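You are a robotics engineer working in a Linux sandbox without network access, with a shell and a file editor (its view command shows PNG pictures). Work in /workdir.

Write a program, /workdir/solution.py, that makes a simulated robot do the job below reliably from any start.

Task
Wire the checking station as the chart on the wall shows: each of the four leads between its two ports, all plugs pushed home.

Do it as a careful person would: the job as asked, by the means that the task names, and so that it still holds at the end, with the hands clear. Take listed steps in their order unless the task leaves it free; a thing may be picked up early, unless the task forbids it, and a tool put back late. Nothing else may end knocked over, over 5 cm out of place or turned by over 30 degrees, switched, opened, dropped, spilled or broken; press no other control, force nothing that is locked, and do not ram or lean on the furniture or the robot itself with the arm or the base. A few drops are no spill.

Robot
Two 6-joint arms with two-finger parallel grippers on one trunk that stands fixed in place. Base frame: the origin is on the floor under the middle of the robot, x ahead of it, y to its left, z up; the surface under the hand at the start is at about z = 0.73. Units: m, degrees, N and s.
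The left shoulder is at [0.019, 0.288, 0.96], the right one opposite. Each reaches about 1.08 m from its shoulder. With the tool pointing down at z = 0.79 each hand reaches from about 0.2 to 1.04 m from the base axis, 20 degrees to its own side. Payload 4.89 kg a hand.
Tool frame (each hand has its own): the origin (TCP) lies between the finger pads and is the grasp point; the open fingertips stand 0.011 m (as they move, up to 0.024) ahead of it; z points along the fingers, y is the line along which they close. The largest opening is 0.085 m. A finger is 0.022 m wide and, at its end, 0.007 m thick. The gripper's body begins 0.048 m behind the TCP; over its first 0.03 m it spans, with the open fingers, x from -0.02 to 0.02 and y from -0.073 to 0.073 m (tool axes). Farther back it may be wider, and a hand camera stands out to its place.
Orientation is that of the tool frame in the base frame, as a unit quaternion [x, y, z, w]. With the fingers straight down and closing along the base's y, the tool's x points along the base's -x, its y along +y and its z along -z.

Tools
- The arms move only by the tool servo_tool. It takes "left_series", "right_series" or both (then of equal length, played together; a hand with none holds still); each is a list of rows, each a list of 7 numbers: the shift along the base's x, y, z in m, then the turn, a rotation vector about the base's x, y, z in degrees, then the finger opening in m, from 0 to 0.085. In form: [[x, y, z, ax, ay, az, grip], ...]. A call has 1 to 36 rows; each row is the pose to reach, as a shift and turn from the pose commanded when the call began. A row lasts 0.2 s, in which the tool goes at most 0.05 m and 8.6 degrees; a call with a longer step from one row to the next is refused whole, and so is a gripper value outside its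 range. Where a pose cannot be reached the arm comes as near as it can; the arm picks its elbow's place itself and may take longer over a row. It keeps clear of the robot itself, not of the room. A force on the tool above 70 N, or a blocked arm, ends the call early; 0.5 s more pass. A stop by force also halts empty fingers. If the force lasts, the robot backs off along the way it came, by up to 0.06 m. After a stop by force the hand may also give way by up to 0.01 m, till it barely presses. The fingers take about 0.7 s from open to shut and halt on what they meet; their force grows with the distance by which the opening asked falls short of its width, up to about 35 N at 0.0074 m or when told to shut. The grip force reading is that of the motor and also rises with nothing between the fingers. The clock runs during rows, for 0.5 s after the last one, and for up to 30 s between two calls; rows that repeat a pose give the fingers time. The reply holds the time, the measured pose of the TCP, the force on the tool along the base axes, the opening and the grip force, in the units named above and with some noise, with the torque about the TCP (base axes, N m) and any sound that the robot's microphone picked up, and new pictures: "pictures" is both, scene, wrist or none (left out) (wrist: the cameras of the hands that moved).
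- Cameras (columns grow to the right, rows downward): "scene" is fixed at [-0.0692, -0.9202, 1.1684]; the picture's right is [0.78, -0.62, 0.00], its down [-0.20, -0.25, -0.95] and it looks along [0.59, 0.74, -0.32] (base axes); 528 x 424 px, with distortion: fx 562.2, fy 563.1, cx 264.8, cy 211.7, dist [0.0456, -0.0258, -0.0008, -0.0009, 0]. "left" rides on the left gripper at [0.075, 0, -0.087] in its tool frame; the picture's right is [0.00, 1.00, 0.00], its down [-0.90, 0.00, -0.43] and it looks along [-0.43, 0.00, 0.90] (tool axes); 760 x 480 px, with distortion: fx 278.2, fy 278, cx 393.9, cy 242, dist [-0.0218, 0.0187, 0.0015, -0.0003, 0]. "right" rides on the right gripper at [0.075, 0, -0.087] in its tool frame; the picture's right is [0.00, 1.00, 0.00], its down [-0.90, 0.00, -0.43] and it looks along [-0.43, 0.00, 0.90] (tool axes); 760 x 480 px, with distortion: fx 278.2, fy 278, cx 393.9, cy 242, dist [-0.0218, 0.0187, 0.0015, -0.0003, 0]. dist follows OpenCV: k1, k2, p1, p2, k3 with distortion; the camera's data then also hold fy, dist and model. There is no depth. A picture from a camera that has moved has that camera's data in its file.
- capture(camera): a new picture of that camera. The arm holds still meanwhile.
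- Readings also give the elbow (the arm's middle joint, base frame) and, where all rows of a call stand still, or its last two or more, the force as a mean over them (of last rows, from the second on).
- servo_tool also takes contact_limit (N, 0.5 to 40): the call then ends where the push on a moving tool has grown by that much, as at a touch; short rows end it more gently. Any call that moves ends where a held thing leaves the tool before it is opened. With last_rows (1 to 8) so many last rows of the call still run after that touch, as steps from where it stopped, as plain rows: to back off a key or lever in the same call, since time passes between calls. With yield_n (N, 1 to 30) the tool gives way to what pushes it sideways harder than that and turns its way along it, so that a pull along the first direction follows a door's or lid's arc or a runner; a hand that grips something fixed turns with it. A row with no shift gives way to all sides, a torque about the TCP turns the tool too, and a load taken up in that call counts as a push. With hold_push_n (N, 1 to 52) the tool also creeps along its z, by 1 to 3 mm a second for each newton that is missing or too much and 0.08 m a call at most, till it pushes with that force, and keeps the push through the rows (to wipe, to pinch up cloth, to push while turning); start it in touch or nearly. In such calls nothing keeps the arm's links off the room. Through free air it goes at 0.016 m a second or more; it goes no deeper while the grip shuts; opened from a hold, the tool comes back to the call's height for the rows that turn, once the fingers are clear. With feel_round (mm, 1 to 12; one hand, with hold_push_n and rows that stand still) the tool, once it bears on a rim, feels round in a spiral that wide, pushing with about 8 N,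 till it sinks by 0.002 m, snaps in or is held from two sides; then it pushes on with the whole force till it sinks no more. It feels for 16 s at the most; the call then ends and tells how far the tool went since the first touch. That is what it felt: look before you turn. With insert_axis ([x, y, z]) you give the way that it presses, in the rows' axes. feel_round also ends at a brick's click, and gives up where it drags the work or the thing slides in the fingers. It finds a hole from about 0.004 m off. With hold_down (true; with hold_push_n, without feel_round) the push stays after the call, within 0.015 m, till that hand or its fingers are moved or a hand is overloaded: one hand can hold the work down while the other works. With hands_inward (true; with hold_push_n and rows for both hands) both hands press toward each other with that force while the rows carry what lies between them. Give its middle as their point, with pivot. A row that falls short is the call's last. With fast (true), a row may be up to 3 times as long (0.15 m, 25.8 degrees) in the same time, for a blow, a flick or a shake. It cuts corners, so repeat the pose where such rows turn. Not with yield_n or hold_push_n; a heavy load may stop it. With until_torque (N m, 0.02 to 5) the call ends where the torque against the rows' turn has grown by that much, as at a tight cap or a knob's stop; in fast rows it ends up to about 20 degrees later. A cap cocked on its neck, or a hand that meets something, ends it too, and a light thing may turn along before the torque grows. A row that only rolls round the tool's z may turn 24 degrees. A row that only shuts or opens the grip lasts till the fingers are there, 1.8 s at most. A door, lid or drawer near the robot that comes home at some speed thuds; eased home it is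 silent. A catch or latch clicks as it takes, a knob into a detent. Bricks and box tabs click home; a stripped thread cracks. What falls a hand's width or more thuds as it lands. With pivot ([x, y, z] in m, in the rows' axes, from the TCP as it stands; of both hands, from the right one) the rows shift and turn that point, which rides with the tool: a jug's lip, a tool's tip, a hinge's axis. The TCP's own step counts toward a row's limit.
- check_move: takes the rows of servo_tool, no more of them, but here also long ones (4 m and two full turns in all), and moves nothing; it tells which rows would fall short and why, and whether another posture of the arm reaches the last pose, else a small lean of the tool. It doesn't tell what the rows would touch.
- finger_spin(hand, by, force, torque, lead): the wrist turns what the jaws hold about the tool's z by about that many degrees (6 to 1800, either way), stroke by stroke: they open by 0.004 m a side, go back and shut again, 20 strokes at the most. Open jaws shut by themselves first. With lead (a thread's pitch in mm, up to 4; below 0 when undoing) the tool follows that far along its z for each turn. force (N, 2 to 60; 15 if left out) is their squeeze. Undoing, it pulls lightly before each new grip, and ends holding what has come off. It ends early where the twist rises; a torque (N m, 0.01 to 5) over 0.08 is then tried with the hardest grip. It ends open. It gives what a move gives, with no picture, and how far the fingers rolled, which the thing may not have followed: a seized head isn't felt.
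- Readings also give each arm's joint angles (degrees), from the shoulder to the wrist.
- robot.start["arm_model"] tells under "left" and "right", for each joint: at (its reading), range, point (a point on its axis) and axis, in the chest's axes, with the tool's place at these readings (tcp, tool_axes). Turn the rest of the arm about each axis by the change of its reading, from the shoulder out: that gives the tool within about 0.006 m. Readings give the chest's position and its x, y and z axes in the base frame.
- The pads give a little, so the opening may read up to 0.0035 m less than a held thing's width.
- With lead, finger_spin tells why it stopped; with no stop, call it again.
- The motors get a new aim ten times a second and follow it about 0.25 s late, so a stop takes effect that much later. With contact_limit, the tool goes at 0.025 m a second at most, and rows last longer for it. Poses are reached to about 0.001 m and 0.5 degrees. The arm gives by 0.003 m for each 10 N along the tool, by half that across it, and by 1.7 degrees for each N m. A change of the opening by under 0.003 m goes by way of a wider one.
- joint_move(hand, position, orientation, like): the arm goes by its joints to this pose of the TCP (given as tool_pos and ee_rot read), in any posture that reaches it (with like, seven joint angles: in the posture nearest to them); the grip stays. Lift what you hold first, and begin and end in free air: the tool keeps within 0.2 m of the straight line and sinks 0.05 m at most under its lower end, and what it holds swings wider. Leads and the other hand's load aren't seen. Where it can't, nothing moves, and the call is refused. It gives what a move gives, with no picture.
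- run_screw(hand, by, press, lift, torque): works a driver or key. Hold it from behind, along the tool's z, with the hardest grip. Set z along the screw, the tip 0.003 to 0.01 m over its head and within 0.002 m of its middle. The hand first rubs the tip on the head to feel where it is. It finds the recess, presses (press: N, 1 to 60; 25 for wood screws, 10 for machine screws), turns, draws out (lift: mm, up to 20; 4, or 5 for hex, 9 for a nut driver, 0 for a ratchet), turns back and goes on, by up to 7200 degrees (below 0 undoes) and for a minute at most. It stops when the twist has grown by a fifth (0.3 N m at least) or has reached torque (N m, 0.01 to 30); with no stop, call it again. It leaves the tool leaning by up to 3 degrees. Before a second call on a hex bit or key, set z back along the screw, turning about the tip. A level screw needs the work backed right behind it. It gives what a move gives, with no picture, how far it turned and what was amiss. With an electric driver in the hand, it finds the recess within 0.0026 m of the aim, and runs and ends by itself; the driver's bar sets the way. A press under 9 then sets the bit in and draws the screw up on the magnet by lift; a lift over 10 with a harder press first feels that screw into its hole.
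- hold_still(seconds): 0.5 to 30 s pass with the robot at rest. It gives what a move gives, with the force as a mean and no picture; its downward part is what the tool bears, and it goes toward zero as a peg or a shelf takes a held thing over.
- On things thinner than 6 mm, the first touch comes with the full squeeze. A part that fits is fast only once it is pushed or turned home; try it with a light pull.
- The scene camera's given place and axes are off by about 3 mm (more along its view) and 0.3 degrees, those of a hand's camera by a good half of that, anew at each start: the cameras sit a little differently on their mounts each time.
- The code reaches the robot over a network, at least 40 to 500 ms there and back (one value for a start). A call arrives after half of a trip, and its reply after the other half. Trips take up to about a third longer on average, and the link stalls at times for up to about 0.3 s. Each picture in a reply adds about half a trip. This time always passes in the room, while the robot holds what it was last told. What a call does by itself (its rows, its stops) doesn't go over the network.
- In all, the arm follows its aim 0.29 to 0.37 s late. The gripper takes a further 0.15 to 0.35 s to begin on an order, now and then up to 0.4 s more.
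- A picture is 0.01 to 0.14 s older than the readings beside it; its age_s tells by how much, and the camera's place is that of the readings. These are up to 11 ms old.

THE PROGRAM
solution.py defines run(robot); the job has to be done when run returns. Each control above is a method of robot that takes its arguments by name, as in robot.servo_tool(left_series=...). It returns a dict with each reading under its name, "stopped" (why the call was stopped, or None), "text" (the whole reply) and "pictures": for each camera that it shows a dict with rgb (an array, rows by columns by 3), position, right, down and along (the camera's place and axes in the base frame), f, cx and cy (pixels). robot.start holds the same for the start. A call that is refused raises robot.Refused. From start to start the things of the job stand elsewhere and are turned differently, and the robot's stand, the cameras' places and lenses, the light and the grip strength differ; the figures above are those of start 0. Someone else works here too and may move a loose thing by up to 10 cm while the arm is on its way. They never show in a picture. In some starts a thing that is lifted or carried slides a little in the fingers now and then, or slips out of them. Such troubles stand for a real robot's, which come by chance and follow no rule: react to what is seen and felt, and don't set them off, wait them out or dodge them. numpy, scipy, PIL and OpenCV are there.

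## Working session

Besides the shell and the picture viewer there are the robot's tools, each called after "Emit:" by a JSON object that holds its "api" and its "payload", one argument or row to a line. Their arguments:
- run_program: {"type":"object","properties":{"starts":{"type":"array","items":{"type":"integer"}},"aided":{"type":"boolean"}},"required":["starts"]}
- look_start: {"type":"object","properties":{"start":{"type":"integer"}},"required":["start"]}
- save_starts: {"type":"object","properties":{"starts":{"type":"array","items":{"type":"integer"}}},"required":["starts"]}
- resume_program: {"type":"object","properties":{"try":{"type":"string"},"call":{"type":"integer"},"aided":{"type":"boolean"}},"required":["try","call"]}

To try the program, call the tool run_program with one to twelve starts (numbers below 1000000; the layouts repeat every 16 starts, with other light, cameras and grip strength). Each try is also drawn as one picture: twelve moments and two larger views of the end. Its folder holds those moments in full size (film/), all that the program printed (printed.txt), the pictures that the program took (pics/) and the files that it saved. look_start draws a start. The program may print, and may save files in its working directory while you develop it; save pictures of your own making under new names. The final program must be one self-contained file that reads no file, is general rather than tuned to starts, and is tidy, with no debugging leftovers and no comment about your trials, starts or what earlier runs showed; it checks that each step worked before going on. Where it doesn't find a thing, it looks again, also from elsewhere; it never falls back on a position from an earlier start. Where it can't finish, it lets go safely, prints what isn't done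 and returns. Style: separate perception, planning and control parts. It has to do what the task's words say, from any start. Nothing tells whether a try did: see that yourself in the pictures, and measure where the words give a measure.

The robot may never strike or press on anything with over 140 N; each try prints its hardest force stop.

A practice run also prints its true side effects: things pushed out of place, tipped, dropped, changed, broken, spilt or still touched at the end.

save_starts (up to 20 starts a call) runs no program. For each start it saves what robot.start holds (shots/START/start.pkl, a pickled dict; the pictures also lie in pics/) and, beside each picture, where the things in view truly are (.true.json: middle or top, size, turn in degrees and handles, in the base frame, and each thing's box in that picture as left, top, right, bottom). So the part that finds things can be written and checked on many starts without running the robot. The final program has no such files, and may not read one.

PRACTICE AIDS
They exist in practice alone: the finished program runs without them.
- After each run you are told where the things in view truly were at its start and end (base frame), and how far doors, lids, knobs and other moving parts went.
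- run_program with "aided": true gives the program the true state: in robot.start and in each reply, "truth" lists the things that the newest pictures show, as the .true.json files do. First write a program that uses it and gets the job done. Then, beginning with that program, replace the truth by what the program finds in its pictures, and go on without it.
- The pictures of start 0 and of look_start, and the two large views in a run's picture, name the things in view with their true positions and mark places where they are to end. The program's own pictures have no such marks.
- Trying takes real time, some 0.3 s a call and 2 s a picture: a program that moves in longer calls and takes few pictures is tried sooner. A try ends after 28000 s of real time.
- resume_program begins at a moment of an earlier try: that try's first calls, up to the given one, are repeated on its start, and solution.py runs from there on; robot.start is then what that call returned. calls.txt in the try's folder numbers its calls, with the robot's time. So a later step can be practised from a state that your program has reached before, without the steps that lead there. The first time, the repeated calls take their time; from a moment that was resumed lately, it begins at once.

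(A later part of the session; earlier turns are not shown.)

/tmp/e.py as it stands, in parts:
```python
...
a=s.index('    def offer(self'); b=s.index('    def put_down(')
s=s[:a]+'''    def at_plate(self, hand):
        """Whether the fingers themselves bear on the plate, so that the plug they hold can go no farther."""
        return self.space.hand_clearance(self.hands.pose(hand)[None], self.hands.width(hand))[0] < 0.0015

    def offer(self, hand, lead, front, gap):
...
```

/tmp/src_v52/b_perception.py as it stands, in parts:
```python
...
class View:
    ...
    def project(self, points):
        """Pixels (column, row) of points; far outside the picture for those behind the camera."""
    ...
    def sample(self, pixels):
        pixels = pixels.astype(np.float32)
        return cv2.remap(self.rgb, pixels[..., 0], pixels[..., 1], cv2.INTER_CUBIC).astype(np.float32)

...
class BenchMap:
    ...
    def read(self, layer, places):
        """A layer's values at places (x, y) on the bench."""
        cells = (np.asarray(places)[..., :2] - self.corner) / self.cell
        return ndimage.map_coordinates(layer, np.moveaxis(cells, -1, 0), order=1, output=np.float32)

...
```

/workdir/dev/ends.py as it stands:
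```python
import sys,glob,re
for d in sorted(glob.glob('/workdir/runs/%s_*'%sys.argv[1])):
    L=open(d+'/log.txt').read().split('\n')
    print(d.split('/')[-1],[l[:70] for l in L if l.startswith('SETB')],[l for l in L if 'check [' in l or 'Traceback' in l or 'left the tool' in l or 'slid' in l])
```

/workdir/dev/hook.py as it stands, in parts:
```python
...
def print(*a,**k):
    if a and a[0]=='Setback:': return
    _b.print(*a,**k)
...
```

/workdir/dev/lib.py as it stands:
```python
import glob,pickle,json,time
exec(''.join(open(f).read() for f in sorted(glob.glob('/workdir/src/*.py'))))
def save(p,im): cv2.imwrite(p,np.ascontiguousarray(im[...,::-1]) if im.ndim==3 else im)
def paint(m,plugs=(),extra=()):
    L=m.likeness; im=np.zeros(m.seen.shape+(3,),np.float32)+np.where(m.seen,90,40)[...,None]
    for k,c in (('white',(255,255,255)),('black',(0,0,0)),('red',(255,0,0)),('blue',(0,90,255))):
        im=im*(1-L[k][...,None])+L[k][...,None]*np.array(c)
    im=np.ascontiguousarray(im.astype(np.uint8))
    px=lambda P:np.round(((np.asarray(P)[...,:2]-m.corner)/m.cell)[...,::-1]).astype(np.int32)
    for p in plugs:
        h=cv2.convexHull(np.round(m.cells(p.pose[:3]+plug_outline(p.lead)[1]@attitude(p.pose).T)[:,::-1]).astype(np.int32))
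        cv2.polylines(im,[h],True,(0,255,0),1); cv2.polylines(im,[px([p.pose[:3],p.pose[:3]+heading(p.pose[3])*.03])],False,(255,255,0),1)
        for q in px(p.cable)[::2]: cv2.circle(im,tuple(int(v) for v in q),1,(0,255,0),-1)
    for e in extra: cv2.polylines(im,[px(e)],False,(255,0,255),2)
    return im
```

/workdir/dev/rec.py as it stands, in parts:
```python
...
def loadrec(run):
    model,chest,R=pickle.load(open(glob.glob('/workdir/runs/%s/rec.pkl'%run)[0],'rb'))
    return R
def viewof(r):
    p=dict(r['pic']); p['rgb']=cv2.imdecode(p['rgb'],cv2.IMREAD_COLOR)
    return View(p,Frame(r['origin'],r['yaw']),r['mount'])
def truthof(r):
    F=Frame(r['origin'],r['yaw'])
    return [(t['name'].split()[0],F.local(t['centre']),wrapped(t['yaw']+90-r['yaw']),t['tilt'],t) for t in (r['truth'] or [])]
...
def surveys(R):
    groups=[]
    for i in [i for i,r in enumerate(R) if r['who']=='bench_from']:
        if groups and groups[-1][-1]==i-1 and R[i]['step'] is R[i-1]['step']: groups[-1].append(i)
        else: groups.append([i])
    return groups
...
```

```bash
cd /workdir; export OMP_NUM_THREADS=1; ls runs | tail -12; python3 dev/ends.py 026; cat dev/seq.py; cat dev/plan.py; cat dev/fault.py; cat dev/hook.py
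```

```text
025_start183
025_start187
025_start188
025_start190
026_start160
026_start165
026_start171
026_start177
026_start180
026_start182
026_start186
026_start191
026_start160 [] ['INJECT slide -2.5 3.6', 'INJECT slide 0.4 1.9', 'INJECT slide 0.0 1.8']
026_start165 [] ['INJECT slide -4.3 -4.7', 'INJECT slide -1.0 -0.6', 'INJECT slide 3.3 -6.0', 'INJECT slide 1.6 -2.8']
026_start171 [] ['INJECT slide 5.4 5.5', 'INJECT slide -5.1 3.8', 'INJECT slide 1.6 -6.9']
026_start177 ['SETBACK in insert stopped in row 14 (right hand): the held thing left ', 'SETBACK in insert the black plug did not go into its port', 'SETBACK in take the fingers do not hold the white plug'] ["   #44 t118 r [-0.1641, 0.1781, 0.4271] [74.5, 25.1, 0.4] F[0.1, -0.3, 0.6] w0.0001 {'contact_limit': 6.0} stopped in row 14 (right hand): the held thing left the tool; the commanded pose is now the measured one ['heard: thud']", 'SETBACK in insert stopped in row 14 (right hand): the held thing left the tool', 'INJECT slide 2.2 -6.8', 'INJECT slide -2.8 7.7', 'INJECT slide 1.5 4.1']
026_start180 [] ['INJECT slide -4.8 -1.6', 'INJECT slide -0.3 4.0', 'INJECT slide -1.1 2.2']
026_start182 [] ['INJECT slide 3.9 -7.2', 'INJECT slide 4.2 -5.2']
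026_start186 [] ['INJECT slide -4.6 -1.8', 'INJECT slide 0.4 -3.1', 'INJECT slide -1.1 5.0', 'INJECT slide -0.9 7.8', 'INJECT slide -4.7 2.1']
026_start191 [] ['INJECT slide 4.7 0.2', 'INJECT slide 5.9 -1.8', 'INJECT slide -5.4 0.0', 'INJECT slide 3.1 -6.3', 'INJECT slide 1.8 -3.5']
# dev/seq.py run[:from-to] ... : compact survey sequences
import sys
exec(open('/workdir/dev/rec.py').read())
ims=[]; c=.0031
for a in sys.argv[1:]:
    run,_,rg=a.partition(':'); R=loadrec(run); S=surveys(R); lo,hi=map(int,rg.split('-')) if rg else (0,99)
    for g,G in list(enumerate(S))[lo:hi+1]:
        x,y=np.meshgrid(np.arange(.03,-.32,-c),np.arange(.84,-.2,-c),indexing='ij'); im=np.zeros(x.shape+(3,),np.uint8)
        for i in G[:2]:
            v=viewof(R[i]); raw=v.sample(v.project(np.stack([x,y,x*0+.003],-1))); raw=(raw*150/np.median(raw.reshape(-1,3),axis=0)).clip(0,255).astype(np.uint8)
            m=(y>.345)==(R[i]['hand']=='left'); im[m]=raw[m]
        px=lambda p:(int((.84-p[1])/c),int((.03-p[0])/c))
        st=R[G[-1]+1]['step'] if G[-1]+1<len(R) else None
        if st and st[0]=='tow': cv2.arrowedLine(im,px(st[2]),px(st[3]),(255,0,255),1,tipLength=.1)
        if st and st[0]=='pick': cv2.circle(im,px(st[2]),9,(0,255,0),1)
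        if st and st[0]=='pick' and len(st)>4 and st[4] is not None: cv2.arrowedLine(im,px(st[2]),px(st[4]),(0,255,0),1,tipLength=.1)
        cv2.putText(im,'%s:%d'%(run[9:],g),(3,im.shape[0]-4),0,.42,(255,255,0),1); im[:,-1]=0; ims.append(im)
while len(ims)%5: ims.append(ims[0]*0)
save('/tmp/a.png',np.vstack([np.hstack(ims[k:k+5]) for k in range(0,len(ims),5)]))
# dev/plan.py cols run:survey ... : what the present planner would do
import sys
from multiprocessing import Pool
exec(open('/workdir/dev/rec.py').read())
def one(a):
    run,g=a.split(':'); R=loadrec(run); G=surveys(R)[int(g)]; space,L=layout_at(run,R,G); t=time.time(); P=Planner(space); st=P.next_step(L); t=time.time()-t
    c=.0024; x,y=np.meshgrid(np.arange(.06,-.33,-c),np.arange(.88,-.22,-c),indexing='ij'); im=np.zeros(x.shape+(3,),np.uint8)
    for i in G[:2]:
        v=viewof(R[i]); raw=v.sample(v.project(np.stack([x,y,x*0+.003],-1))).clip(0,255).astype(np.uint8)
        m=(y>.345)==(R[i]['hand']=='left'); im[m]=raw[m]
    px=lambda p:(int((.88-p[1])/c),int((.06-p[0])/c))
    for p in L.loose:
        if not P.has_room(p,.004): cv2.drawMarker(im,px(p.pose),(255,255,0),cv2.MARKER_TILTED_CROSS,7)
    if isinstance(st,Tow):
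        cv2.arrowedLine(im,px(st.pinch),px(st.goal),(255,0,255),1,tipLength=.1)
        p=max(L.loose_of(st.lead),key=lambda e:len(e.cable)); k=np.linalg.norm(p.cable-st.pinch[:2],axis=1).argmin()*TRACE_STEP
        for q,l in ((p,k),(L.partner(p),CABLE_LENGTH-k)):
            if q: cv2.line(im,px(st.goal),px(trailed(q.pose,l,st.goal[None,:2])[0][0]),(0,255,255),1)
    elif st:
        cv2.circle(im,px(st.plug.pose),10,(0,255,0),1)
        if st.way:
            cv2.arrowedLine(im,px(st.plug.pose),px(st.way[0]),(0,255,0),1,tipLength=.1); q=st.way[1]; cv2.line(im,px(q[:3]-.08*heading(q[3])),px(q[:3]-.04*heading(q[3])),(0,255,255),2); cv2.line(im,px(q),px(st.way[-1]),(0,255,255),1)
    cv2.putText(im,'%s %.1fs %s | %s %s'%(a[9:],t,' '.join(a[:3]+'<'+b[:3] for a,b in L.crossings),' '.join(l[:3] for l in P.order()),('' if P.fussy else '?')+(' l%d o%d'%(st.pinch[4],st.opening*1e3) if isinstance(st,Tow) else '')),(3,im.shape[0]-4),0,.42,(255,255,0),1)
    return im
if __name__=='__main__':
    cols=int(sys.argv[1]); ims=Pool(2).map(one,sys.argv[2:])
    while len(ims)%cols: ims.append(ims[0]*0)
    save('/tmp/a.png',np.vstack([np.hstack(ims[k:k+cols]) for k in range(0,len(ims),cols)]))

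# ---- fault injection (development only) ----
_insert0=Job.insert; _lower0=Job.lower
def _rng(s):
    if 'rng' not in _S: _S['rng']=np.random.default_rng(int(np.asarray(s.hands.robot.start['pictures']['scene']['rgb'],np.int64).sum())); _S['nf']=0
    return _S['rng']
def _drop(s,hand):
    H=s.hands; H.fingers(hand,0.03); H.fingers(hand,0.0); raise Setback('INJECTED drop')
def _insert(s,pick,height):
    rng=_rng(s); H=s.hands; hand=pick.hand
    if _S['nf']<3 and rng.random()<_PDROP:
        _S['nf']+=1; kind=rng.choice(['drop','drop','snag']); lead=pick.plug.lead
        front=at_height(plugging_pose(s.space.ports[pick.port],lead,.02),TRAVEL_HEIGHT)
        way=between([H.pose(hand),*(pick.way or [front])],.02); k=rng.integers(1,len(way)+1)
        H.must_move(hand,list(way[:k]),.021,contact_limit=6)
        _p('INJECT',kind,lead,_f(H.pose(hand),3)); _S['steps'].append('(%s%.0f)'%(kind[0],H.pose(hand)[2]*100))
        if kind=='drop': _drop(s,hand)
        raise Setback('INJECTED snag')
    return _insert0(s,pick,height)
Job.insert=_insert
def _lower(s,hand,pose):
    rng=_rng(s)
    if pose[4]==LEAN and rng.random()<_PSLIDE:
        along,lean=rng.uniform(-.006,.006),rng.uniform(-_ANG,_ANG)
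        pose=shifted(pose,heading(pose[3])*along+[0,0,.0005+tip_depth(LEAN+lean)-tip_depth(LEAN)]); pose[4]+=lean
        _p('INJECT slide %.1f %.1f'%(along*1e3,lean)); _S['steps'].append('(~%d)'%lean)
    return _lower0(s,hand,pose)
Job.lower=_lower


# ---- development instrumentation (not part of the final program) ----
import pickle as _pk, time as _time, traceback as _tb
_LOG=open('log.txt','w'); _REC=[]; _S={}
def _p(*a): print(*a,file=_LOG,flush=True)
def _f(v,n=4): return np.round(np.asarray(v,float),n).tolist()
def _truth(H,hand,reply):
    T=[t for t in reply.get('truth',[]) if 'plug' in t['name']]
    if not T: return None
    pose=H.pose(hand); t=min(T,key=lambda t:np.linalg.norm(H.frame.local(t['centre'])-pose[:3])); d=H.frame.local(t['centre'])-pose[:3]
    if np.linalg.norm(d)<.09:
        u=heading(pose[3]); _p('      truth',t['name'][:5],'ahead %.1f side %.1f above %.1f yaw %.0f tilt %s'%(d@u*1e3,np.cross(u,d)[2]*1e3,d[2]*1e3,wrapped(t['yaw']+90-pose[3]),t['tilt']),t['foot_top_z'])
    return T
_servo=Hands.servo
def _servo2(s,hand,rows,**o):
    r=_servo(s,hand,rows,**o); _S['n']=_S.get('n',0)+1; p=s.pose(hand); R=s.reading
    extra=[l for l in R['text'].split('\n') if 'went since' in l or 'heard' in l or 'short' in l]
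    _p('   #%d t%.0f %s %s %s F%s w%.4f %s %s %s'%(_S['n'],R['time'],hand[0],_f(p[:3]),_f(p[3:],1),_f(s.force(hand),1),s.width(hand),{k:v for k,v in o.items() if k!='insert_axis'} or '',(r or '')[:110],extra or ''))
    return r
Hands.servo=_servo2
_foor=Hands.first_out_of_reach
def _foor2(s,hand,w):
    _S['n']=_S.get('n',0)+1; r=_foor(s,hand,w); _p('   #%d check %s'%(_S['n'],None if r is None else _f(r,3))); return r
Hands.first_out_of_reach=_foor2
def _look2(s,hand):
    _S['n']=_S.get('n',0)+1
    reply=s.robot.capture(camera=hand); v=View(reply['pictures'][hand],s.frame,s.mounts[hand]); import sys
    who=sys._getframe(1).f_code.co_name; _p('   #%d look %d %s %s'%(_S['n'],len(_REC),hand,who)); T=_truth(s,hand,reply)
    d=dict(v.picture); d['rgb']=cv2.imencode('.png',v.rgb)[1]; J=_S['job']
    _REC.append(dict(pic=d,origin=s.frame.origin,yaw=float(yaw_of(s.frame.axes[:,0])),mount=s.mounts[hand],hand=hand,who=who,pose=s.pose(hand),truth=T,n=_S['n'],width=s.width(hand),
        seated=set(J.space.seated) if J.planner else set(),ports=J.space.ports if J.planner else None,step=_S.get('step')))
    return v
Hands.look=_look2
def _wrap(cls,name,show):
    f=getattr(cls,name)
    def g(s,*a,**k):
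        t=_time.process_time()
        try: r=f(s,*a,**k)
        except Setback as e:
            if _S.get('e') is not e: _p('SETBACK in',name,e); _S.setdefault('steps',[]).append('!')
            _S['e']=e; raise
        m=show(s,a,r)
        if m: _p(name,'(%.1fs)'%(_time.process_time()-t),m)
        return r
    setattr(cls,name,g)
def _plug(p): return '%s(%.3f,%.3f,%.0f q%.2f n%d)'%(p.lead,*p.pose[[0,1,3]],p.quality,len(p.cable))
def _step(s,a,r):
    if isinstance(r,Pick): m='PICK %s %s -> %s open %.3f'%(r.hand,_plug(r.plug),r.port,r.opening); _S['step']=('pick',r.plug.lead,r.plug.pose,r.port,r.way[1] if r.way else None); m=('L' if r.way else 'P')+m[1:]+' cost 0 %s over %s'%(_f(r.way[1][[0,1,3]],2) if r.way else '',s.layout.over(r.plug.lead))
    elif r: m='T %s %s %s -> %s'%(r.hand,r.lead,_f(r.pinch[[0,1,3,4]],3),_f(r.goal[[0,1,3]],3)); _S['step']=('tow',r.lead,r.pinch,r.goal)
    else: m='NONE'
    _S.setdefault('steps',[]).append(m[0]+('' if s.fussy else '?')); return m+('' if s.fussy else ' NOT FUSSY')
_wrap(Planner,'next_step',_step)
_wrap(Job,'survey',lambda s,a,r:' '.join(map(_plug,r.loose)))
_wrap(Job,'look_closely',lambda s,a,r:_plug(a[1]._replace(pose=r)))
_wrap(Job,'take',lambda s,a,r:str(r and _f(r)))
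_wrap(Job,'inspect',lambda s,a,r:'doubt '+str({k:float(round(v*1e3,1)) for k,v in r.items()}))
_wrap(Job,'press_home',lambda s,a,r:_S['steps'].append('h') or 'went %.4f'%r)
_push=Job.push
def _push2(s,hand,d):
    if 'truth' in s.hands.robot.start and d>.005: s.hands.look(hand)
    return _push(s,hand,d)
Job.push=_push2
_feel=Hands.feel_in
def _feel2(s,*a): _S['steps'].append('f'); return _feel(s,*a)
Hands.feel_in=_feel2
_wrap(Job,'offer',lambda s,a,r:_S['steps'].append('' if a[2][4]==LEAN else '<%d>'%(a[2][4]-LEAN)) or 'lean %d %s'%(a[2][4],r.name))
_wrap(Job,'insert',lambda s,a,r:'done')
_wrap(Job,'tow',lambda s,a,r:'done')
_wrap(Job,'measure_ports',lambda s,a,r:str((_f(s.hands.frame.origin),_f(yaw_of(s.hands.frame.axes[:,0]),2),[_f(p[1]) for p in s.space.ports.values()],{h:_f(m) for h,m in s.hands.mounts.items()})))
_init=Job.__init__
def _init2(s,robot): _init(s,robot); _S['job']=s
Job.__init__=_init2
_run=run
import builtins as _b
def print(*a,**k):
    if a and a[0]=='Setback:': return
    _b.print(*a,**k)
def run(robot):
    try: _run(robot)
    except Exception: _p(_tb.format_exc()); print(_tb.format_exc()[-300:])
    finally:
        import resource; print(''.join(_S.get('steps',[])),'%dMB'%(resource.getrusage(0).ru_maxrss//1024)); _pk.dump((robot.start['arm_model'],{k:robot.start[k] for k in ('chest position','chest axes')},_REC),open('rec.pkl','wb'))
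```

```bash
cd /workdir; export OMP_NUM_THREADS=1; grep -v '^   #\|truth' runs/026_start177/log.txt | cut -c1-260; echo; grep -v '^   #\|truth' runs/026_start182/log.txt | cut -c1-260; python3 dev/seq.py 026_start177 026_start182
```

```text
measure_ports (2.4s) ([0.5049, -0.4296, 0.73], 0.08, [-0.0, 0.102, 0.158, 0.27, 0.381, 0.435, 0.489, 0.5901], {'left': [0.0, -0.0001, 0.0022, 0.1532, -0.0583, -0.1319], 'right': [0.001, -0.0007, 0.0001, 0.2764, -0.1301, 0.0515]})
survey (5.1s) red(-0.076,0.701,94 q0.79 n84) blue(-0.119,0.456,268 q0.80 n84) white(-0.123,0.254,82 q0.74 n84) blue(-0.103,0.807,86 q0.80 n84) red(-0.044,0.351,276 q0.81 n84) white(-0.170,-0.095,264 q0.71 n84) black(-0.054,-0.129,266 q0.70 n84) black(-0.017,0.
next_step (0.2s) LICK right white(-0.123,0.254,82 q0.74 n84) -> power unit COUNTER open 0.029 cost 0 [-0.16, 0.18, 75.0] over []
look_closely (0.1s) white(-0.124,0.252,84 q0.74 n84)
take (0.1s) 0.0279
SETBACK in insert stopped in row 14 (right hand): the held thing left the tool
survey (9.0s) red(-0.044,0.351,276 q0.81 n84) blue(-0.103,0.807,88 q0.74 n84) red(-0.076,0.701,96 q0.76 n84) blue(-0.118,0.457,268 q0.78 n84) black(-0.016,0.219,84 q0.66 n84) black(-0.055,-0.129,264 q0.69 n84) white(0.174,0.522,270 q0.61 n29) white(-0.188,0.16
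next_step (0.2s) LICK right black(-0.055,-0.129,264 q0.69 n84) -> count button OUT open 0.025 cost 0 [-0.15, 0.21, -80.0] over []
look_closely (0.1s) black(-0.054,-0.128,264 q0.69 n84)
take (0.1s) 0.0273
INJECT snag black [-0.107, 0.024, 0.209, -68.697, 25.015, 0.437]
survey (10.7s) red(-0.044,0.351,275 q0.82 n84) blue(-0.102,0.807,87 q0.77 n84) red(-0.075,0.701,96 q0.77 n84) black(-0.103,-0.080,295 q0.68 n84) blue(-0.119,0.456,268 q0.81 n84) black(-0.140,0.257,88 q0.75 n84) white(-0.188,0.165,39 q0.46 n17) white(-0.161,0.0
next_step (0.2s) LICK right black(-0.140,0.257,88 q0.75 n84) -> piece counter BUTTON open 0.025 cost 0 [-0.13, -0.11, 85.0] over []
look_closely (0.1s) black(-0.142,0.255,89 q0.75 n84)
INJECT slide 2.2 -6.8
take (0.1s) 0.0279
offer (0.1s) lean 25 BINDS
offer (0.1s) lean 18 HOME
insert (0.2s) done
survey (7.1s) red(-0.044,0.351,275 q0.83 n84) red(-0.076,0.701,94 q0.78 n84) blue(-0.119,0.455,267 q0.80 n84) blue(-0.103,0.807,86 q0.80 n84) black(-0.125,-0.165,281 q0.71 n82) white(-0.188,0.165,40 q0.44 n17) white(-0.167,0.066,75 q0.37 n29)
next_step (0.1s) PICK right black(-0.125,-0.165,281 q0.71 n82) -> count button OUT open 0.025 cost 0  over []
look_closely (0.1s) black(-0.125,-0.165,284 q0.71 n82)
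take (0.1s) 0.0278
offer (0.0s) lean 25 BINDS
offer (0.1s) lean 18 BINDS
offer (0.1s) lean 12 MISSES
SETBACK in insert the black plug did not go into its port
survey (4.4s) red(-0.076,0.701,95 q0.79 n84) blue(-0.119,0.456,268 q0.80 n84) black(-0.093,-0.033,334 q0.78 n82) blue(-0.103,0.807,86 q0.79 n84) red(-0.044,0.352,276 q0.81 n84) white(-0.167,0.120,74 q0.38 n84) white(-0.189,0.165,31 q0.63 n7)
next_step (0.5s) T right black [-0.129, -0.014, -39.347, 0.0] -> [-0.129, -0.114, 71.157]
tow (0.0s) done
survey (5.4s) red(-0.076,0.702,94 q0.79 n84) blue(-0.119,0.456,268 q0.80 n84) black(-0.098,-0.103,10 q0.79 n81) blue(-0.103,0.807,86 q0.79 n84) red(-0.044,0.351,278 q0.80 n84) white(-0.170,0.121,80 q0.35 n84) white(-0.189,0.164,32 q0.64 n8)
next_step (0.4s) T right black [-0.138, -0.11, -1.31, 0.0] -> [-0.115, -0.166, 78.215]
tow (0.0s) done
survey (4.0s) red(-0.075,0.701,94 q0.79 n84) blue(-0.119,0.455,268 q0.80 n84) blue(-0.102,0.807,86 q0.79 n84) red(-0.044,0.351,278 q0.81 n84) black(-0.077,-0.085,81 q0.58 n9) white(-0.189,0.164,32 q0.63 n9) white(-0.172,0.103,266 q0.36 n27)
next_step (0.1s) LICK right white(-0.172,0.103,266 q0.36 n27) -> power unit COUNTER open 0.029 cost 0 [-0.16, 0.18, 75.0] over []
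look_closely (0.1s) white(-0.168,0.118,256 q0.36 n27)
SETBACK in take the fingers do not hold the white plug
survey (4.7s) red(-0.076,0.701,94 q0.79 n84) blue(-0.119,0.456,268 q0.80 n84) blue(-0.103,0.807,86 q0.79 n84) red(-0.044,0.351,278 q0.81 n84) white(-0.170,0.120,78 q0.37 n84) black(-0.076,-0.085,82 q0.60 n9) white(-0.189,0.164,32 q0.64 n7)
next_step (0.1s) PICK right black(-0.076,-0.085,82 q0.60 n9) -> count button OUT open 0.021 cost 0  over []
look_closely (0.1s) black(-0.078,-0.086,82 q0.60 n9)
take (0.1s) 0.0275
INJECT drop black [-0.07, -0.073, 0.088, 62.021, 24.904, -0.038]
survey (4.3s) red(-0.075,0.701,94 q0.79 n84) blue(-0.119,0.455,268 q0.79 n84) red(-0.044,0.351,276 q0.81 n84) blue(-0.103,0.807,86 q0.78 n84) white(-0.169,0.121,81 q0.35 n84) black(-0.070,-0.069,104 q0.68 n9) white(-0.189,0.164,30 q0.64 n7)
next_step (3.5s) LICK left blue(-0.103,0.807,86 q0.78 n84) -> thread vacuum POWER open 0.025 cost 0 [-0.16, 0.47, -75.0] over []
look_closely (0.1s) blue(-0.103,0.807,88 q0.78 n84)
INJECT slide -2.8 7.7
take (0.1s) 0.0279
offer (0.1s) lean 25 STICKS
press_home (0.0s) went 0.0012
insert (0.1s) done
survey (5.0s) blue(-0.198,0.531,104 q0.75 n84) red(-0.076,0.702,94 q0.79 n84) red(-0.045,0.352,276 q0.79 n84) white(-0.168,0.120,80 q0.36 n84) white(-0.186,0.167,24 q0.36 n84) black(-0.070,-0.069,104 q0.64 n8)
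next_step (0.1s) PICK left blue(-0.198,0.531,104 q0.75 n84) -> power unit VACUUM open 0.025 cost 0  over []
look_closely (0.1s) blue(-0.198,0.530,102 q0.75 n84)
INJECT slide 1.5 4.1
take (0.1s) 0.0286
offer (0.0s) lean 25 STICKS
press_home (0.0s) went 0.0012
insert (0.1s) done
survey (2.8s) red(-0.076,0.702,95 q0.79 n84) red(-0.045,0.352,276 q0.81 n84) white(-0.167,0.119,76 q0.35 n84) white(-0.186,0.167,26 q0.36 n84) black(-0.070,-0.069,104 q0.63 n9)
next_step (0.1s) LICK left red(-0.076,0.702,95 q0.79 n84) -> power unit LIGHT open 0.025 cost 0 [-0.16, 0.69, -75.0] over ['blue']
look_closely (0.1s) red(-0.076,0.701,95 q0.79 n84)
take (0.1s) 0.0281
INJECT drop red [-0.118, 0.79, 0.422, 95.018, 24.916, -0.214]
survey (4.3s) red(-0.070,0.679,45 q0.87 n84) red(-0.114,0.725,-4 q0.78 n84) white(-0.186,0.167,24 q0.36 n84) black(-0.070,-0.069,104 q0.65 n9) white(-0.167,0.117,72 q0.38 n32)
next_step (0.1s) LICK left red(-0.070,0.679,45 q0.87 n84) -> power unit LIGHT open 0.025 cost 0 [-0.16, 0.69, -75.0] over []
look_closely (0.1s) red(-0.070,0.679,44 q0.87 n84)
take (0.1s) 0.0282
offer (0.0s) lean 25 HOME
insert (0.1s) done
survey (2.7s) red(-0.176,0.751,75 q0.76 n81) white(-0.169,0.120,80 q0.37 n84) white(-0.186,0.167,26 q0.36 n84) black(-0.070,-0.069,104 q0.61 n9)
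next_step (0.2s) T left red [-0.185, 0.711, 89.336, 0.0] -> [-0.201, 0.674, 71.829]
tow (0.0s) done
survey (2.7s) red(-0.195,0.731,74 q0.75 n80) white(-0.169,0.122,82 q0.37 n84) white(-0.186,0.167,24 q0.37 n84) black(-0.070,-0.069,102 q0.62 n9)
next_step (0.2s) T left red [-0.204, 0.675, -85.167, 0.0] -> [-0.219, 0.638, -104.61]
tow (0.0s) done
survey (5.9s) red(-0.208,0.702,70 q0.74 n80) white(-0.187,0.170,34 q0.35 n84) black(-0.070,-0.069,102 q0.68 n9) white(-0.168,0.114,72 q0.38 n31)
next_step (0.1s) PICK left red(-0.208,0.702,70 q0.74 n80) -> light panel POWER open 0.025 cost 0  over []
look_closely (0.1s) red(-0.208,0.701,68 q0.74 n80)
take (0.2s) 0.0279
offer (0.1s) lean 25 HOME
insert (0.1s) done
survey (5.1s) white(-0.187,0.170,34 q0.35 n84) black(-0.070,-0.069,102 q0.65 n9) white(-0.168,0.116,74 q0.38 n31)
next_step (3.6s) PICK right black(-0.070,-0.069,102 q0.65 n9) -> count button OUT open 0.025 cost 0  over [] NOT FUSSY
look_closely (0.1s) black(-0.071,-0.071,102 q0.65 n9)
take (0.1s) 0.0308
offer (0.0s) lean 25 HOME
insert (0.1s) done
survey (3.5s) white(-0.189,0.166,34 q0.48 n14) white(-0.168,0.114,72 q0.40 n31)
next_step (9.3s) NONE NOT FUSSY
inspect (0.4s) doubt {}
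survey (2.3s) white(-0.167,0.120,72 q0.37 n84) white(-0.189,0.164,30 q0.59 n7)
next_step (7.8s) NONE NOT FUSSY
inspect (0.4s) doubt {}
survey (2.3s) white(-0.169,0.121,80 q0.37 n84) white(-0.186,0.167,26 q0.35 n84)
next_step (7.9s) NONE NOT FUSSY
inspect (0.4s) doubt {}

measure_ports (3.1s) ([0.5037, -0.3797, 0.7299], -0.1, [-0.0, 0.1019, 0.1579, 0.2699, 0.3811, 0.4351, 0.4891, 0.5901], {'left': [0.0003, -0.0013, -0.0038, 0.0977, 0.2392, 0.1911], 'right': [0.0009, -0.0006, 0.0034, 0.1089, 0.011, -0.0667]})
survey (4.0s) red(-0.035,0.469,258 q0.78 n84) blue(-0.142,0.705,87 q0.75 n84) white(-0.204,-0.041,274 q0.72 n84) red(0.043,0.812,74 q0.75 n84) black(-0.096,0.267,104 q0.70 n84) black(-0.004,-0.072,287 q0.69 n84) blue(-0.161,0.354,267 q0.76 n84) white(-0.236,0.
next_step (0.1s) LICK right black(-0.096,0.267,104 q0.70 n84) -> piece counter BUTTON open 0.025 cost 0 [-0.11, -0.11, 90.0] over []
look_closely (0.1s) black(-0.097,0.266,104 q0.70 n84)
take (0.2s) 0.0296
offer (0.1s) lean 25 HOME
insert (0.1s) done
survey (3.8s) red(-0.035,0.469,258 q0.78 n84) blue(-0.142,0.705,87 q0.75 n84) white(-0.203,-0.041,274 q0.73 n84) red(0.043,0.812,74 q0.76 n84) blue(-0.161,0.353,268 q0.76 n84) black(-0.098,-0.163,286 q0.72 n82) white(-0.236,0.309,100 q0.65 n84)
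next_step (0.1s) PICK right black(-0.098,-0.163,286 q0.72 n82) -> count button OUT open 0.025 cost 0  over []
look_closely (0.1s) black(-0.098,-0.164,288 q0.72 n82)
take (0.1s) 0.0281
INJECT drop black [-0.07, -0.071, 0.088, -33.102, 25.049, 0.114]
survey (4.5s) red(-0.035,0.469,258 q0.79 n84) blue(-0.142,0.705,88 q0.75 n84) white(-0.203,-0.041,276 q0.72 n84) black(-0.061,-0.087,318 q0.75 n82) blue(-0.161,0.353,268 q0.76 n84) red(0.043,0.812,75 q0.74 n84) white(-0.235,0.309,98 q0.65 n84)
next_step (0.1s) PICK right black(-0.061,-0.087,318 q0.75 n82) -> count button OUT open 0.025 cost 0  over []
look_closely (0.1s) black(-0.061,-0.088,321 q0.75 n82)
take (0.1s) 0.0298
offer (0.1s) lean 25 HOME
insert (0.1s) done
survey (4.4s) red(-0.035,0.469,258 q0.79 n84) blue(-0.143,0.705,88 q0.74 n84) white(-0.204,-0.041,274 q0.74 n84) blue(-0.161,0.354,267 q0.76 n84) red(0.042,0.812,76 q0.73 n84) white(-0.236,0.309,99 q0.65 n84)
next_step (0.2s) LICK right white(-0.236,0.309,99 q0.65 n84) -> power unit COUNTER open 0.029 cost 0 [-0.18, 0.18, 70.0] over []
look_closely (0.1s) white(-0.237,0.307,96 q0.65 n84)
take (0.1s) 0.0282
INJECT drop white [-0.209, 0.094, 0.363, 98.541, 24.952, -0.124]
survey (8.1s) red(0.043,0.813,76 q0.76 n84) blue(-0.161,0.354,267 q0.71 n84) red(-0.035,0.469,259 q0.79 n84) blue(-0.143,0.705,88 q0.75 n84) white(-0.206,0.128,4 q0.36 n6)
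next_step (0.2s) LICK left blue(-0.143,0.705,88 q0.75 n84) -> thread vacuum POWER open 0.025 cost 0 [-0.16, 0.47, -75.0] over []
look_closely (0.1s) blue(-0.142,0.706,88 q0.75 n84)
take (0.2s) 0.0278
INJECT drop blue [-0.123, 0.316, 0.258, -74.863, 24.703, -0.131]
survey (5.7s) blue(-0.110,0.159,284 q0.78 n84) red(-0.035,0.469,258 q0.79 n84) blue(-0.177,0.505,100 q0.70 n84) red(0.042,0.812,78 q0.73 n84) white(-0.202,-0.019,8 q0.39 n19) white(-0.205,0.128,1 q0.38 n6)
next_step (0.2s) LICK right blue(-0.110,0.159,284 q0.78 n84) -> thread vacuum POWER open 0.025 cost 0 [-0.16, 0.47, -75.0] over []
look_closely (0.1s) blue(-0.110,0.158,284 q0.78 n84)
INJECT slide 3.9 -7.2
take (0.2s) 0.0278
offer (0.0s) lean 25 HOME
insert (0.1s) done
survey (6.0s) red(-0.035,0.469,258 q0.78 n84) blue(-0.186,0.536,98 q0.69 n84) red(0.043,0.812,74 q0.73 n84) white(0.041,0.334,-4 q0.35 n6) white(-0.205,0.128,4 q0.38 n7)
next_step (0.1s) PICK left blue(-0.186,0.536,98 q0.69 n84) -> power unit VACUUM open 0.025 cost 0  over []
look_closely (0.1s) blue(-0.185,0.537,98 q0.69 n84)
INJECT slide 4.2 -5.2
take (0.1s) 0.0288
offer (0.0s) lean 25 HOME
insert (0.1s) done
survey (2.4s) red(-0.035,0.469,259 q0.80 n84) red(0.043,0.812,74 q0.75 n84) white(-0.202,0.128,-4 q0.37 n19) white(-0.202,-0.018,10 q0.36 n19)
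next_step (0.4s) T left red [0.031, 0.764, 70.166, 0.0] -> [-0.069, 0.764, 15.671]
tow (0.0s) done
survey (4.7s) red(-0.046,0.508,294 q0.74 n84) red(-0.023,0.793,45 q0.77 n84) white(-0.202,-0.017,14 q0.39 n19) white(-0.205,0.129,4 q0.37 n6)
next_step (0.1s) LICK left red(-0.023,0.793,45 q0.77 n84) -> power unit LIGHT open 0.025 cost 0 [-0.16, 0.69, -75.0] over []
look_closely (0.1s) red(-0.023,0.793,44 q0.77 n84)
take (0.1s) 0.0288
offer (0.1s) lean 25 HOME
insert (0.2s) done
survey (2.7s) red(-0.197,0.761,100 q0.69 n82) white(-0.202,0.128,-4 q0.37 n19) white(-0.202,-0.017,14 q0.38 n19)
next_step (0.1s) PICK left red(-0.197,0.761,100 q0.69 n82) -> light panel POWER open 0.025 cost 0  over []
look_closely (0.1s) red(-0.197,0.763,100 q0.69 n82)
take (0.1s) 0.028
offer (0.1s) lean 25 HOME
insert (0.1s) done
survey (1.9s) white(-0.202,0.128,-6 q0.35 n20) white(-0.201,-0.019,6 q0.38 n19)
next_step (7.7s) NONE NOT FUSSY
inspect (0.4s) doubt {}
survey (2.9s) white(-0.202,-0.018,10 q0.37 n19) white(-0.206,0.128,6 q0.37 n6)
next_step (7.0s) NONE NOT FUSSY
inspect (0.4s) doubt {}
survey (3.2s) white(-0.201,-0.017,13 q0.38 n19) white(-0.206,0.128,6 q0.37 n6)
next_step (7.6s) NONE NOT FUSSY
inspect (0.4s) doubt {}
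```

View /tmp/a.png

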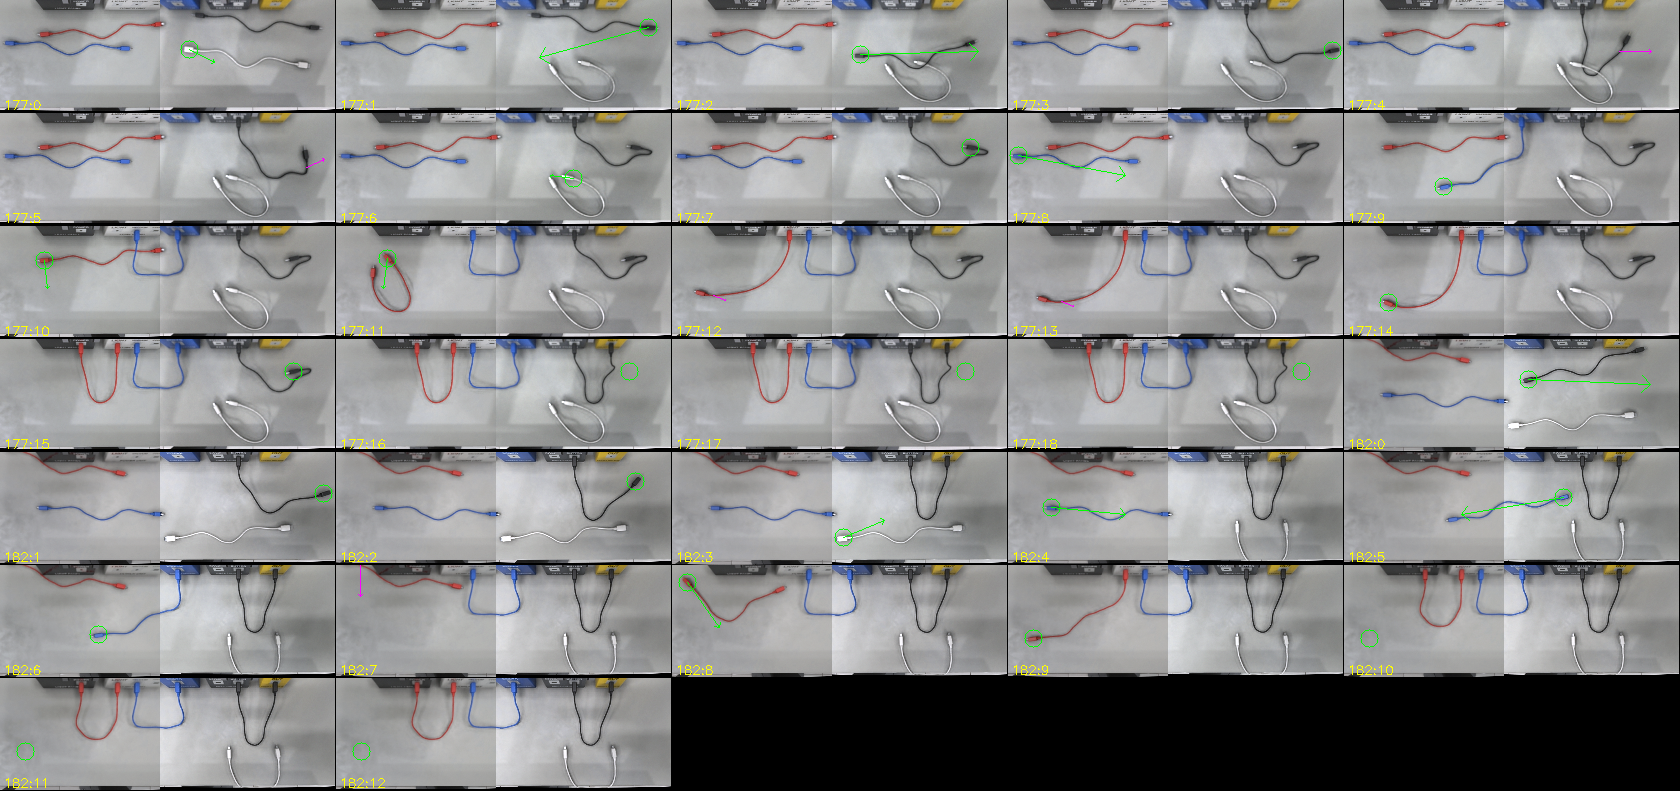

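```bash
cd /workdir; export OMP_NUM_THREADS=1; grep -n -B14 -A8 'held thing left the tool;' runs/026_start177/log.txt | cut -c1-250 | head -50; grep -n 'look ' runs/026_start177/log.txt | tail -22 | cut -c1-100; grep -l 'held thing left' runs/*/log.txt; cat dev/pics.py; cat dev/rec.py
```

```text
36-survey (5.1s) red(-0.076,0.701,94 q0.79 n84) blue(-0.119,0.456,268 q0.80 n84) white(-0.123,0.254,82 q0.74 n84) blue(-0.103,0.807,86 q0.80 n84) red(-0.044,0.351,276 q0.81 n84) white(-0.170,-0.095,264 q0.71 n84) black(-0.054,-0.129,266 q0.70 n84) bl
37-next_step (0.2s) LICK right white(-0.123,0.254,82 q0.74 n84) -> power unit COUNTER open 0.029 cost 0 [-0.16, 0.18, 75.0] over []
38-   #35 t77 l [-0.1237, 1.091, 0.3487] [-0.2, 0.2, 0.2] F[-1.0, 0.0, 0.5] w0.0199   
39-   #36 t82 r [-0.1244, 0.241, 0.076] [82.5, 24.8, 0.0] F[-0.1, -0.1, -0.6] w0.0287   
40-   #37 look 15 right look_closely
41-      truth white ahead 11.7 side 0.6 above -71.0 yaw -1 tilt 90 [0.73, 0.741]
42-look_closely (0.1s) white(-0.124,0.252,84 q0.74 n84)
43-   #38 check None
44-   #39 t83 r [-0.1248, 0.241, 0.0442] [84.3, 25.3, 0.0] F[0.0, 0.5, 1.0] w0.0287   
45-   #40 t86 r [-0.1248, 0.2399, 0.0277] [83.7, 24.8, -0.0] F[0.4, -0.2, 0.7] w0.0287 {'contact_limit': 4}  
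46-   #41 t87 r [-0.1249, 0.2399, 0.0279] [83.7, 24.8, -0.0] F[-0.1, -0.3, 0.6] w0.0171   
47-   #42 t90 r [-0.125, 0.2399, 0.0879] [84.1, 25.3, -0.1] F[-0.9, 1.2, -0.8] w0.0171 {'contact_limit': 6.0}  
48-take (0.1s) 0.0279
49-   #43 t107 r [-0.1565, 0.0047, 0.4075] [83.0, 24.9, -0.3] F[0.2, 0.3, 0.2] w0.0169 {'contact_limit': 6.0}  
50:   #44 t118 r [-0.1641, 0.1781, 0.4271] [74.5, 25.1, 0.4] F[0.1, -0.3, 0.6] w0.0001 {'contact_limit': 6.0} stopped in row 14 (right hand): the held thing left the tool; the commanded pose is now the measured one ['heard: thud']
51-SETBACK in insert stopped in row 14 (right hand): the held thing left the tool
52-   #45 t120 r [-0.1642, 0.1781, 0.4269] [74.5, 25.1, 0.4] F[-0.0, -0.1, -0.1] w0.0200   
53-   #46 t124 r [-0.0857, 0.1004, 0.2947] [0.0, -7.1, -0.1] F[-0.5, 0.6, -0.6] w0.0200   
54-   #47 look 16 right bench_from
55-   #48 t128 l [-0.0849, 0.5901, 0.2953] [-0.2, -6.9, 0.1] F[0.0, 0.6, 0.7] w0.0199   
56-   #49 look 17 left bench_from
57-   #50 t135 l [-0.1233, 1.0893, 0.3498] [0.4, -0.1, -0.2] F[0.4, 0.8, 0.2] w0.0199   
58-   #51 t138 r [-0.0304, 0.3448, 0.2959] [0.2, -6.8, -0.1] F[0.3, 0.1, -1.2] w0.0200   
499:   #388 look 79 right inspect
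501:   #390 look 80 right inspect
503:   #392 look 81 right inspect
508:   #397 look 82 left inspect
510:   #399 look 83 left inspect
512:   #401 look 84 left inspect
516:   #404 look 85 left bench_from
518:   #406 look 86 right bench_from
524:   #410 look 87 right inspect
526:   #412 look 88 right inspect
528:   #414 look 89 right inspect
533:   #419 look 90 left inspect
535:   #421 look 91 left inspect
537:   #423 look 92 left inspect
541:   #426 look 93 left bench_from
543:   #428 look 94 right bench_from
549:   #432 look 95 right inspect
551:   #434 look 96 right inspect
553:   #436 look 97 right inspect
558:   #441 look 98 left inspect
560:   #443 look 99 left inspect
562:   #445 look 100 left inspect
runs/026_start177/log.txt
# dev/pics.py run cols scale x0,y0,x1,y1 idx...
import sys
exec(open('/workdir/dev/rec.py').read())
R=loadrec(sys.argv[1]); cols=int(sys.argv[2]); sc=float(sys.argv[3]); x0,y0,x1,y1=map(int,sys.argv[4].split(','))
ims=[]
idx=[]
for a in sys.argv[5:]:
    idx+= [int(a)] if a.lstrip('-').isdigit() else [i for i,r in enumerate(R) if r['who']==a]
for i in idx:
    im=cv2.resize(viewof(R[i]).rgb[y0:y1,x0:x1],None,fx=sc,fy=sc,interpolation=cv2.INTER_CUBIC).copy()
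    cv2.putText(im,str(i),(3,14),0,.5,(255,255,0),1); ims.append(im)
while len(ims)%cols: ims.append(ims[0]*0)
save('/tmp/a.png',np.vstack([np.hstack(ims[k:k+cols]) for k in range(0,len(ims),cols)]))
exec(open('/workdir/dev/lib.py').read())
def loadrec(run):
    model,chest,R=pickle.load(open(glob.glob('/workdir/runs/%s/rec.pkl'%run)[0],'rb'))
    return R
def viewof(r):
    p=dict(r['pic']); p['rgb']=cv2.imdecode(p['rgb'],cv2.IMREAD_COLOR)
    return View(p,Frame(r['origin'],r['yaw']),r['mount'])
def truthof(r):
    F=Frame(r['origin'],r['yaw'])
    return [(t['name'].split()[0],F.local(t['centre']),wrapped(t['yaw']+90-r['yaw']),t['tilt'],t) for t in (r['truth'] or [])]
def space_of(run,r):
    model,chest,R=pickle.load(open('/workdir/runs/%s/rec.pkl'%run,'rb'))
    st=dict(chest,arm_model=model); F=Frame(r['origin'],r['yaw'])
    P=Workspace({h:Arm(h,st,F) for h in HANDS},r['ports']); P.seated=set(r['seated']); return P
def surveys(R):
    groups=[]
    for i in [i for i,r in enumerate(R) if r['who']=='bench_from']:
        if groups and groups[-1][-1]==i-1 and R[i]['step'] is R[i-1]['step']: groups[-1].append(i)
        else: groups.append([i])
    return groups
def layout_at(run,R,G):
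    J=Job.__new__(Job); J.space=space_of(run,R[G[0]]); benches=[BenchMap(viewof(R[i]),J.space.fixtures()) for i in G]
    plugs=[p for b in benches for lead in CHART if J.space.free_ports(lead) for p in b.plugs(lead)]
    return J.space,J.layout_of(J.surest(plugs),benches)
```

```bash
cd /workdir; export OMP_NUM_THREADS=1; cat > /tmp/q.py <<'E'
exec(open('/workdir/dev/rec.py').read())
ims=[]
for run,gs in (('026_start177',(1,17)),('026_start182',(4,11))):
    R=loadrec(run); S=surveys(R)
    for g in gs:
        i=[i for i in S[g] if R[i]['hand']=='right'][0]; v=viewof(R[i])
        c=.0007; x,y=np.meshgrid(np.arange(-.08,-.36,-c),np.arange(.22,-.08,-c),indexing='ij')
        im=v.sample(v.project(np.stack([x,y,x*0+.003],-1))).clip(0,255).astype(np.uint8); ims.append(im)
        for n,p,yaw,tilt,t in truthof(R[i]):
            if n=='white': print(run,g,np.round(p,3),round(yaw),tilt,{k:t[k] for k in t if k not in('name','centre','box')})
save('/tmp/a.png',np.hstack(ims))
E
python3 /tmp/q.py
```

```text
026_start177 1 [-0.186  0.166  0.008] 99 90 {'size': [0.017, 0.011, 0.047], 'yaw': 9.0, 'tilt': 90, 'foot_top_z': [0.73, 0.747]}
026_start177 1 [-0.166  0.069  0.009] -103 90 {'size': [0.017, 0.011, 0.047], 'yaw': 167.0, 'tilt': 90, 'foot_top_z': [0.73, 0.747]}
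026_start177 17 [-0.188  0.167  0.008] 35 90 {'size': [0.017, 0.011, 0.047], 'yaw': -55.0, 'tilt': 90, 'foot_top_z': [0.73, 0.747]}
026_start177 17 [-0.169  0.118  0.008] 43 90 {'size': [0.017, 0.011, 0.047], 'yaw': -47.0, 'tilt': 90, 'foot_top_z': [0.73, 0.747]}
026_start182 4 [-0.203  0.129  0.008] -32 90 {'size': [0.017, 0.011, 0.047], 'yaw': -122.0, 'tilt': 90, 'foot_top_z': [0.73, 0.747]}
026_start182 4 [-0.2   -0.018  0.008] 58 90 {'size': [0.017, 0.011, 0.047], 'yaw': -32.0, 'tilt': 90, 'foot_top_z': [0.73, 0.747]}
026_start182 11 [-0.203  0.129  0.008] -32 90 {'size': [0.017, 0.011, 0.047], 'yaw': -122.0, 'tilt': 90, 'foot_top_z': [0.73, 0.747]}
026_start182 11 [-0.2   -0.018  0.008] 58 90 {'size': [0.017, 0.011, 0.047], 'yaw': -32.0, 'tilt': 90, 'foot_top_z': [0.73, 0.747]}
```

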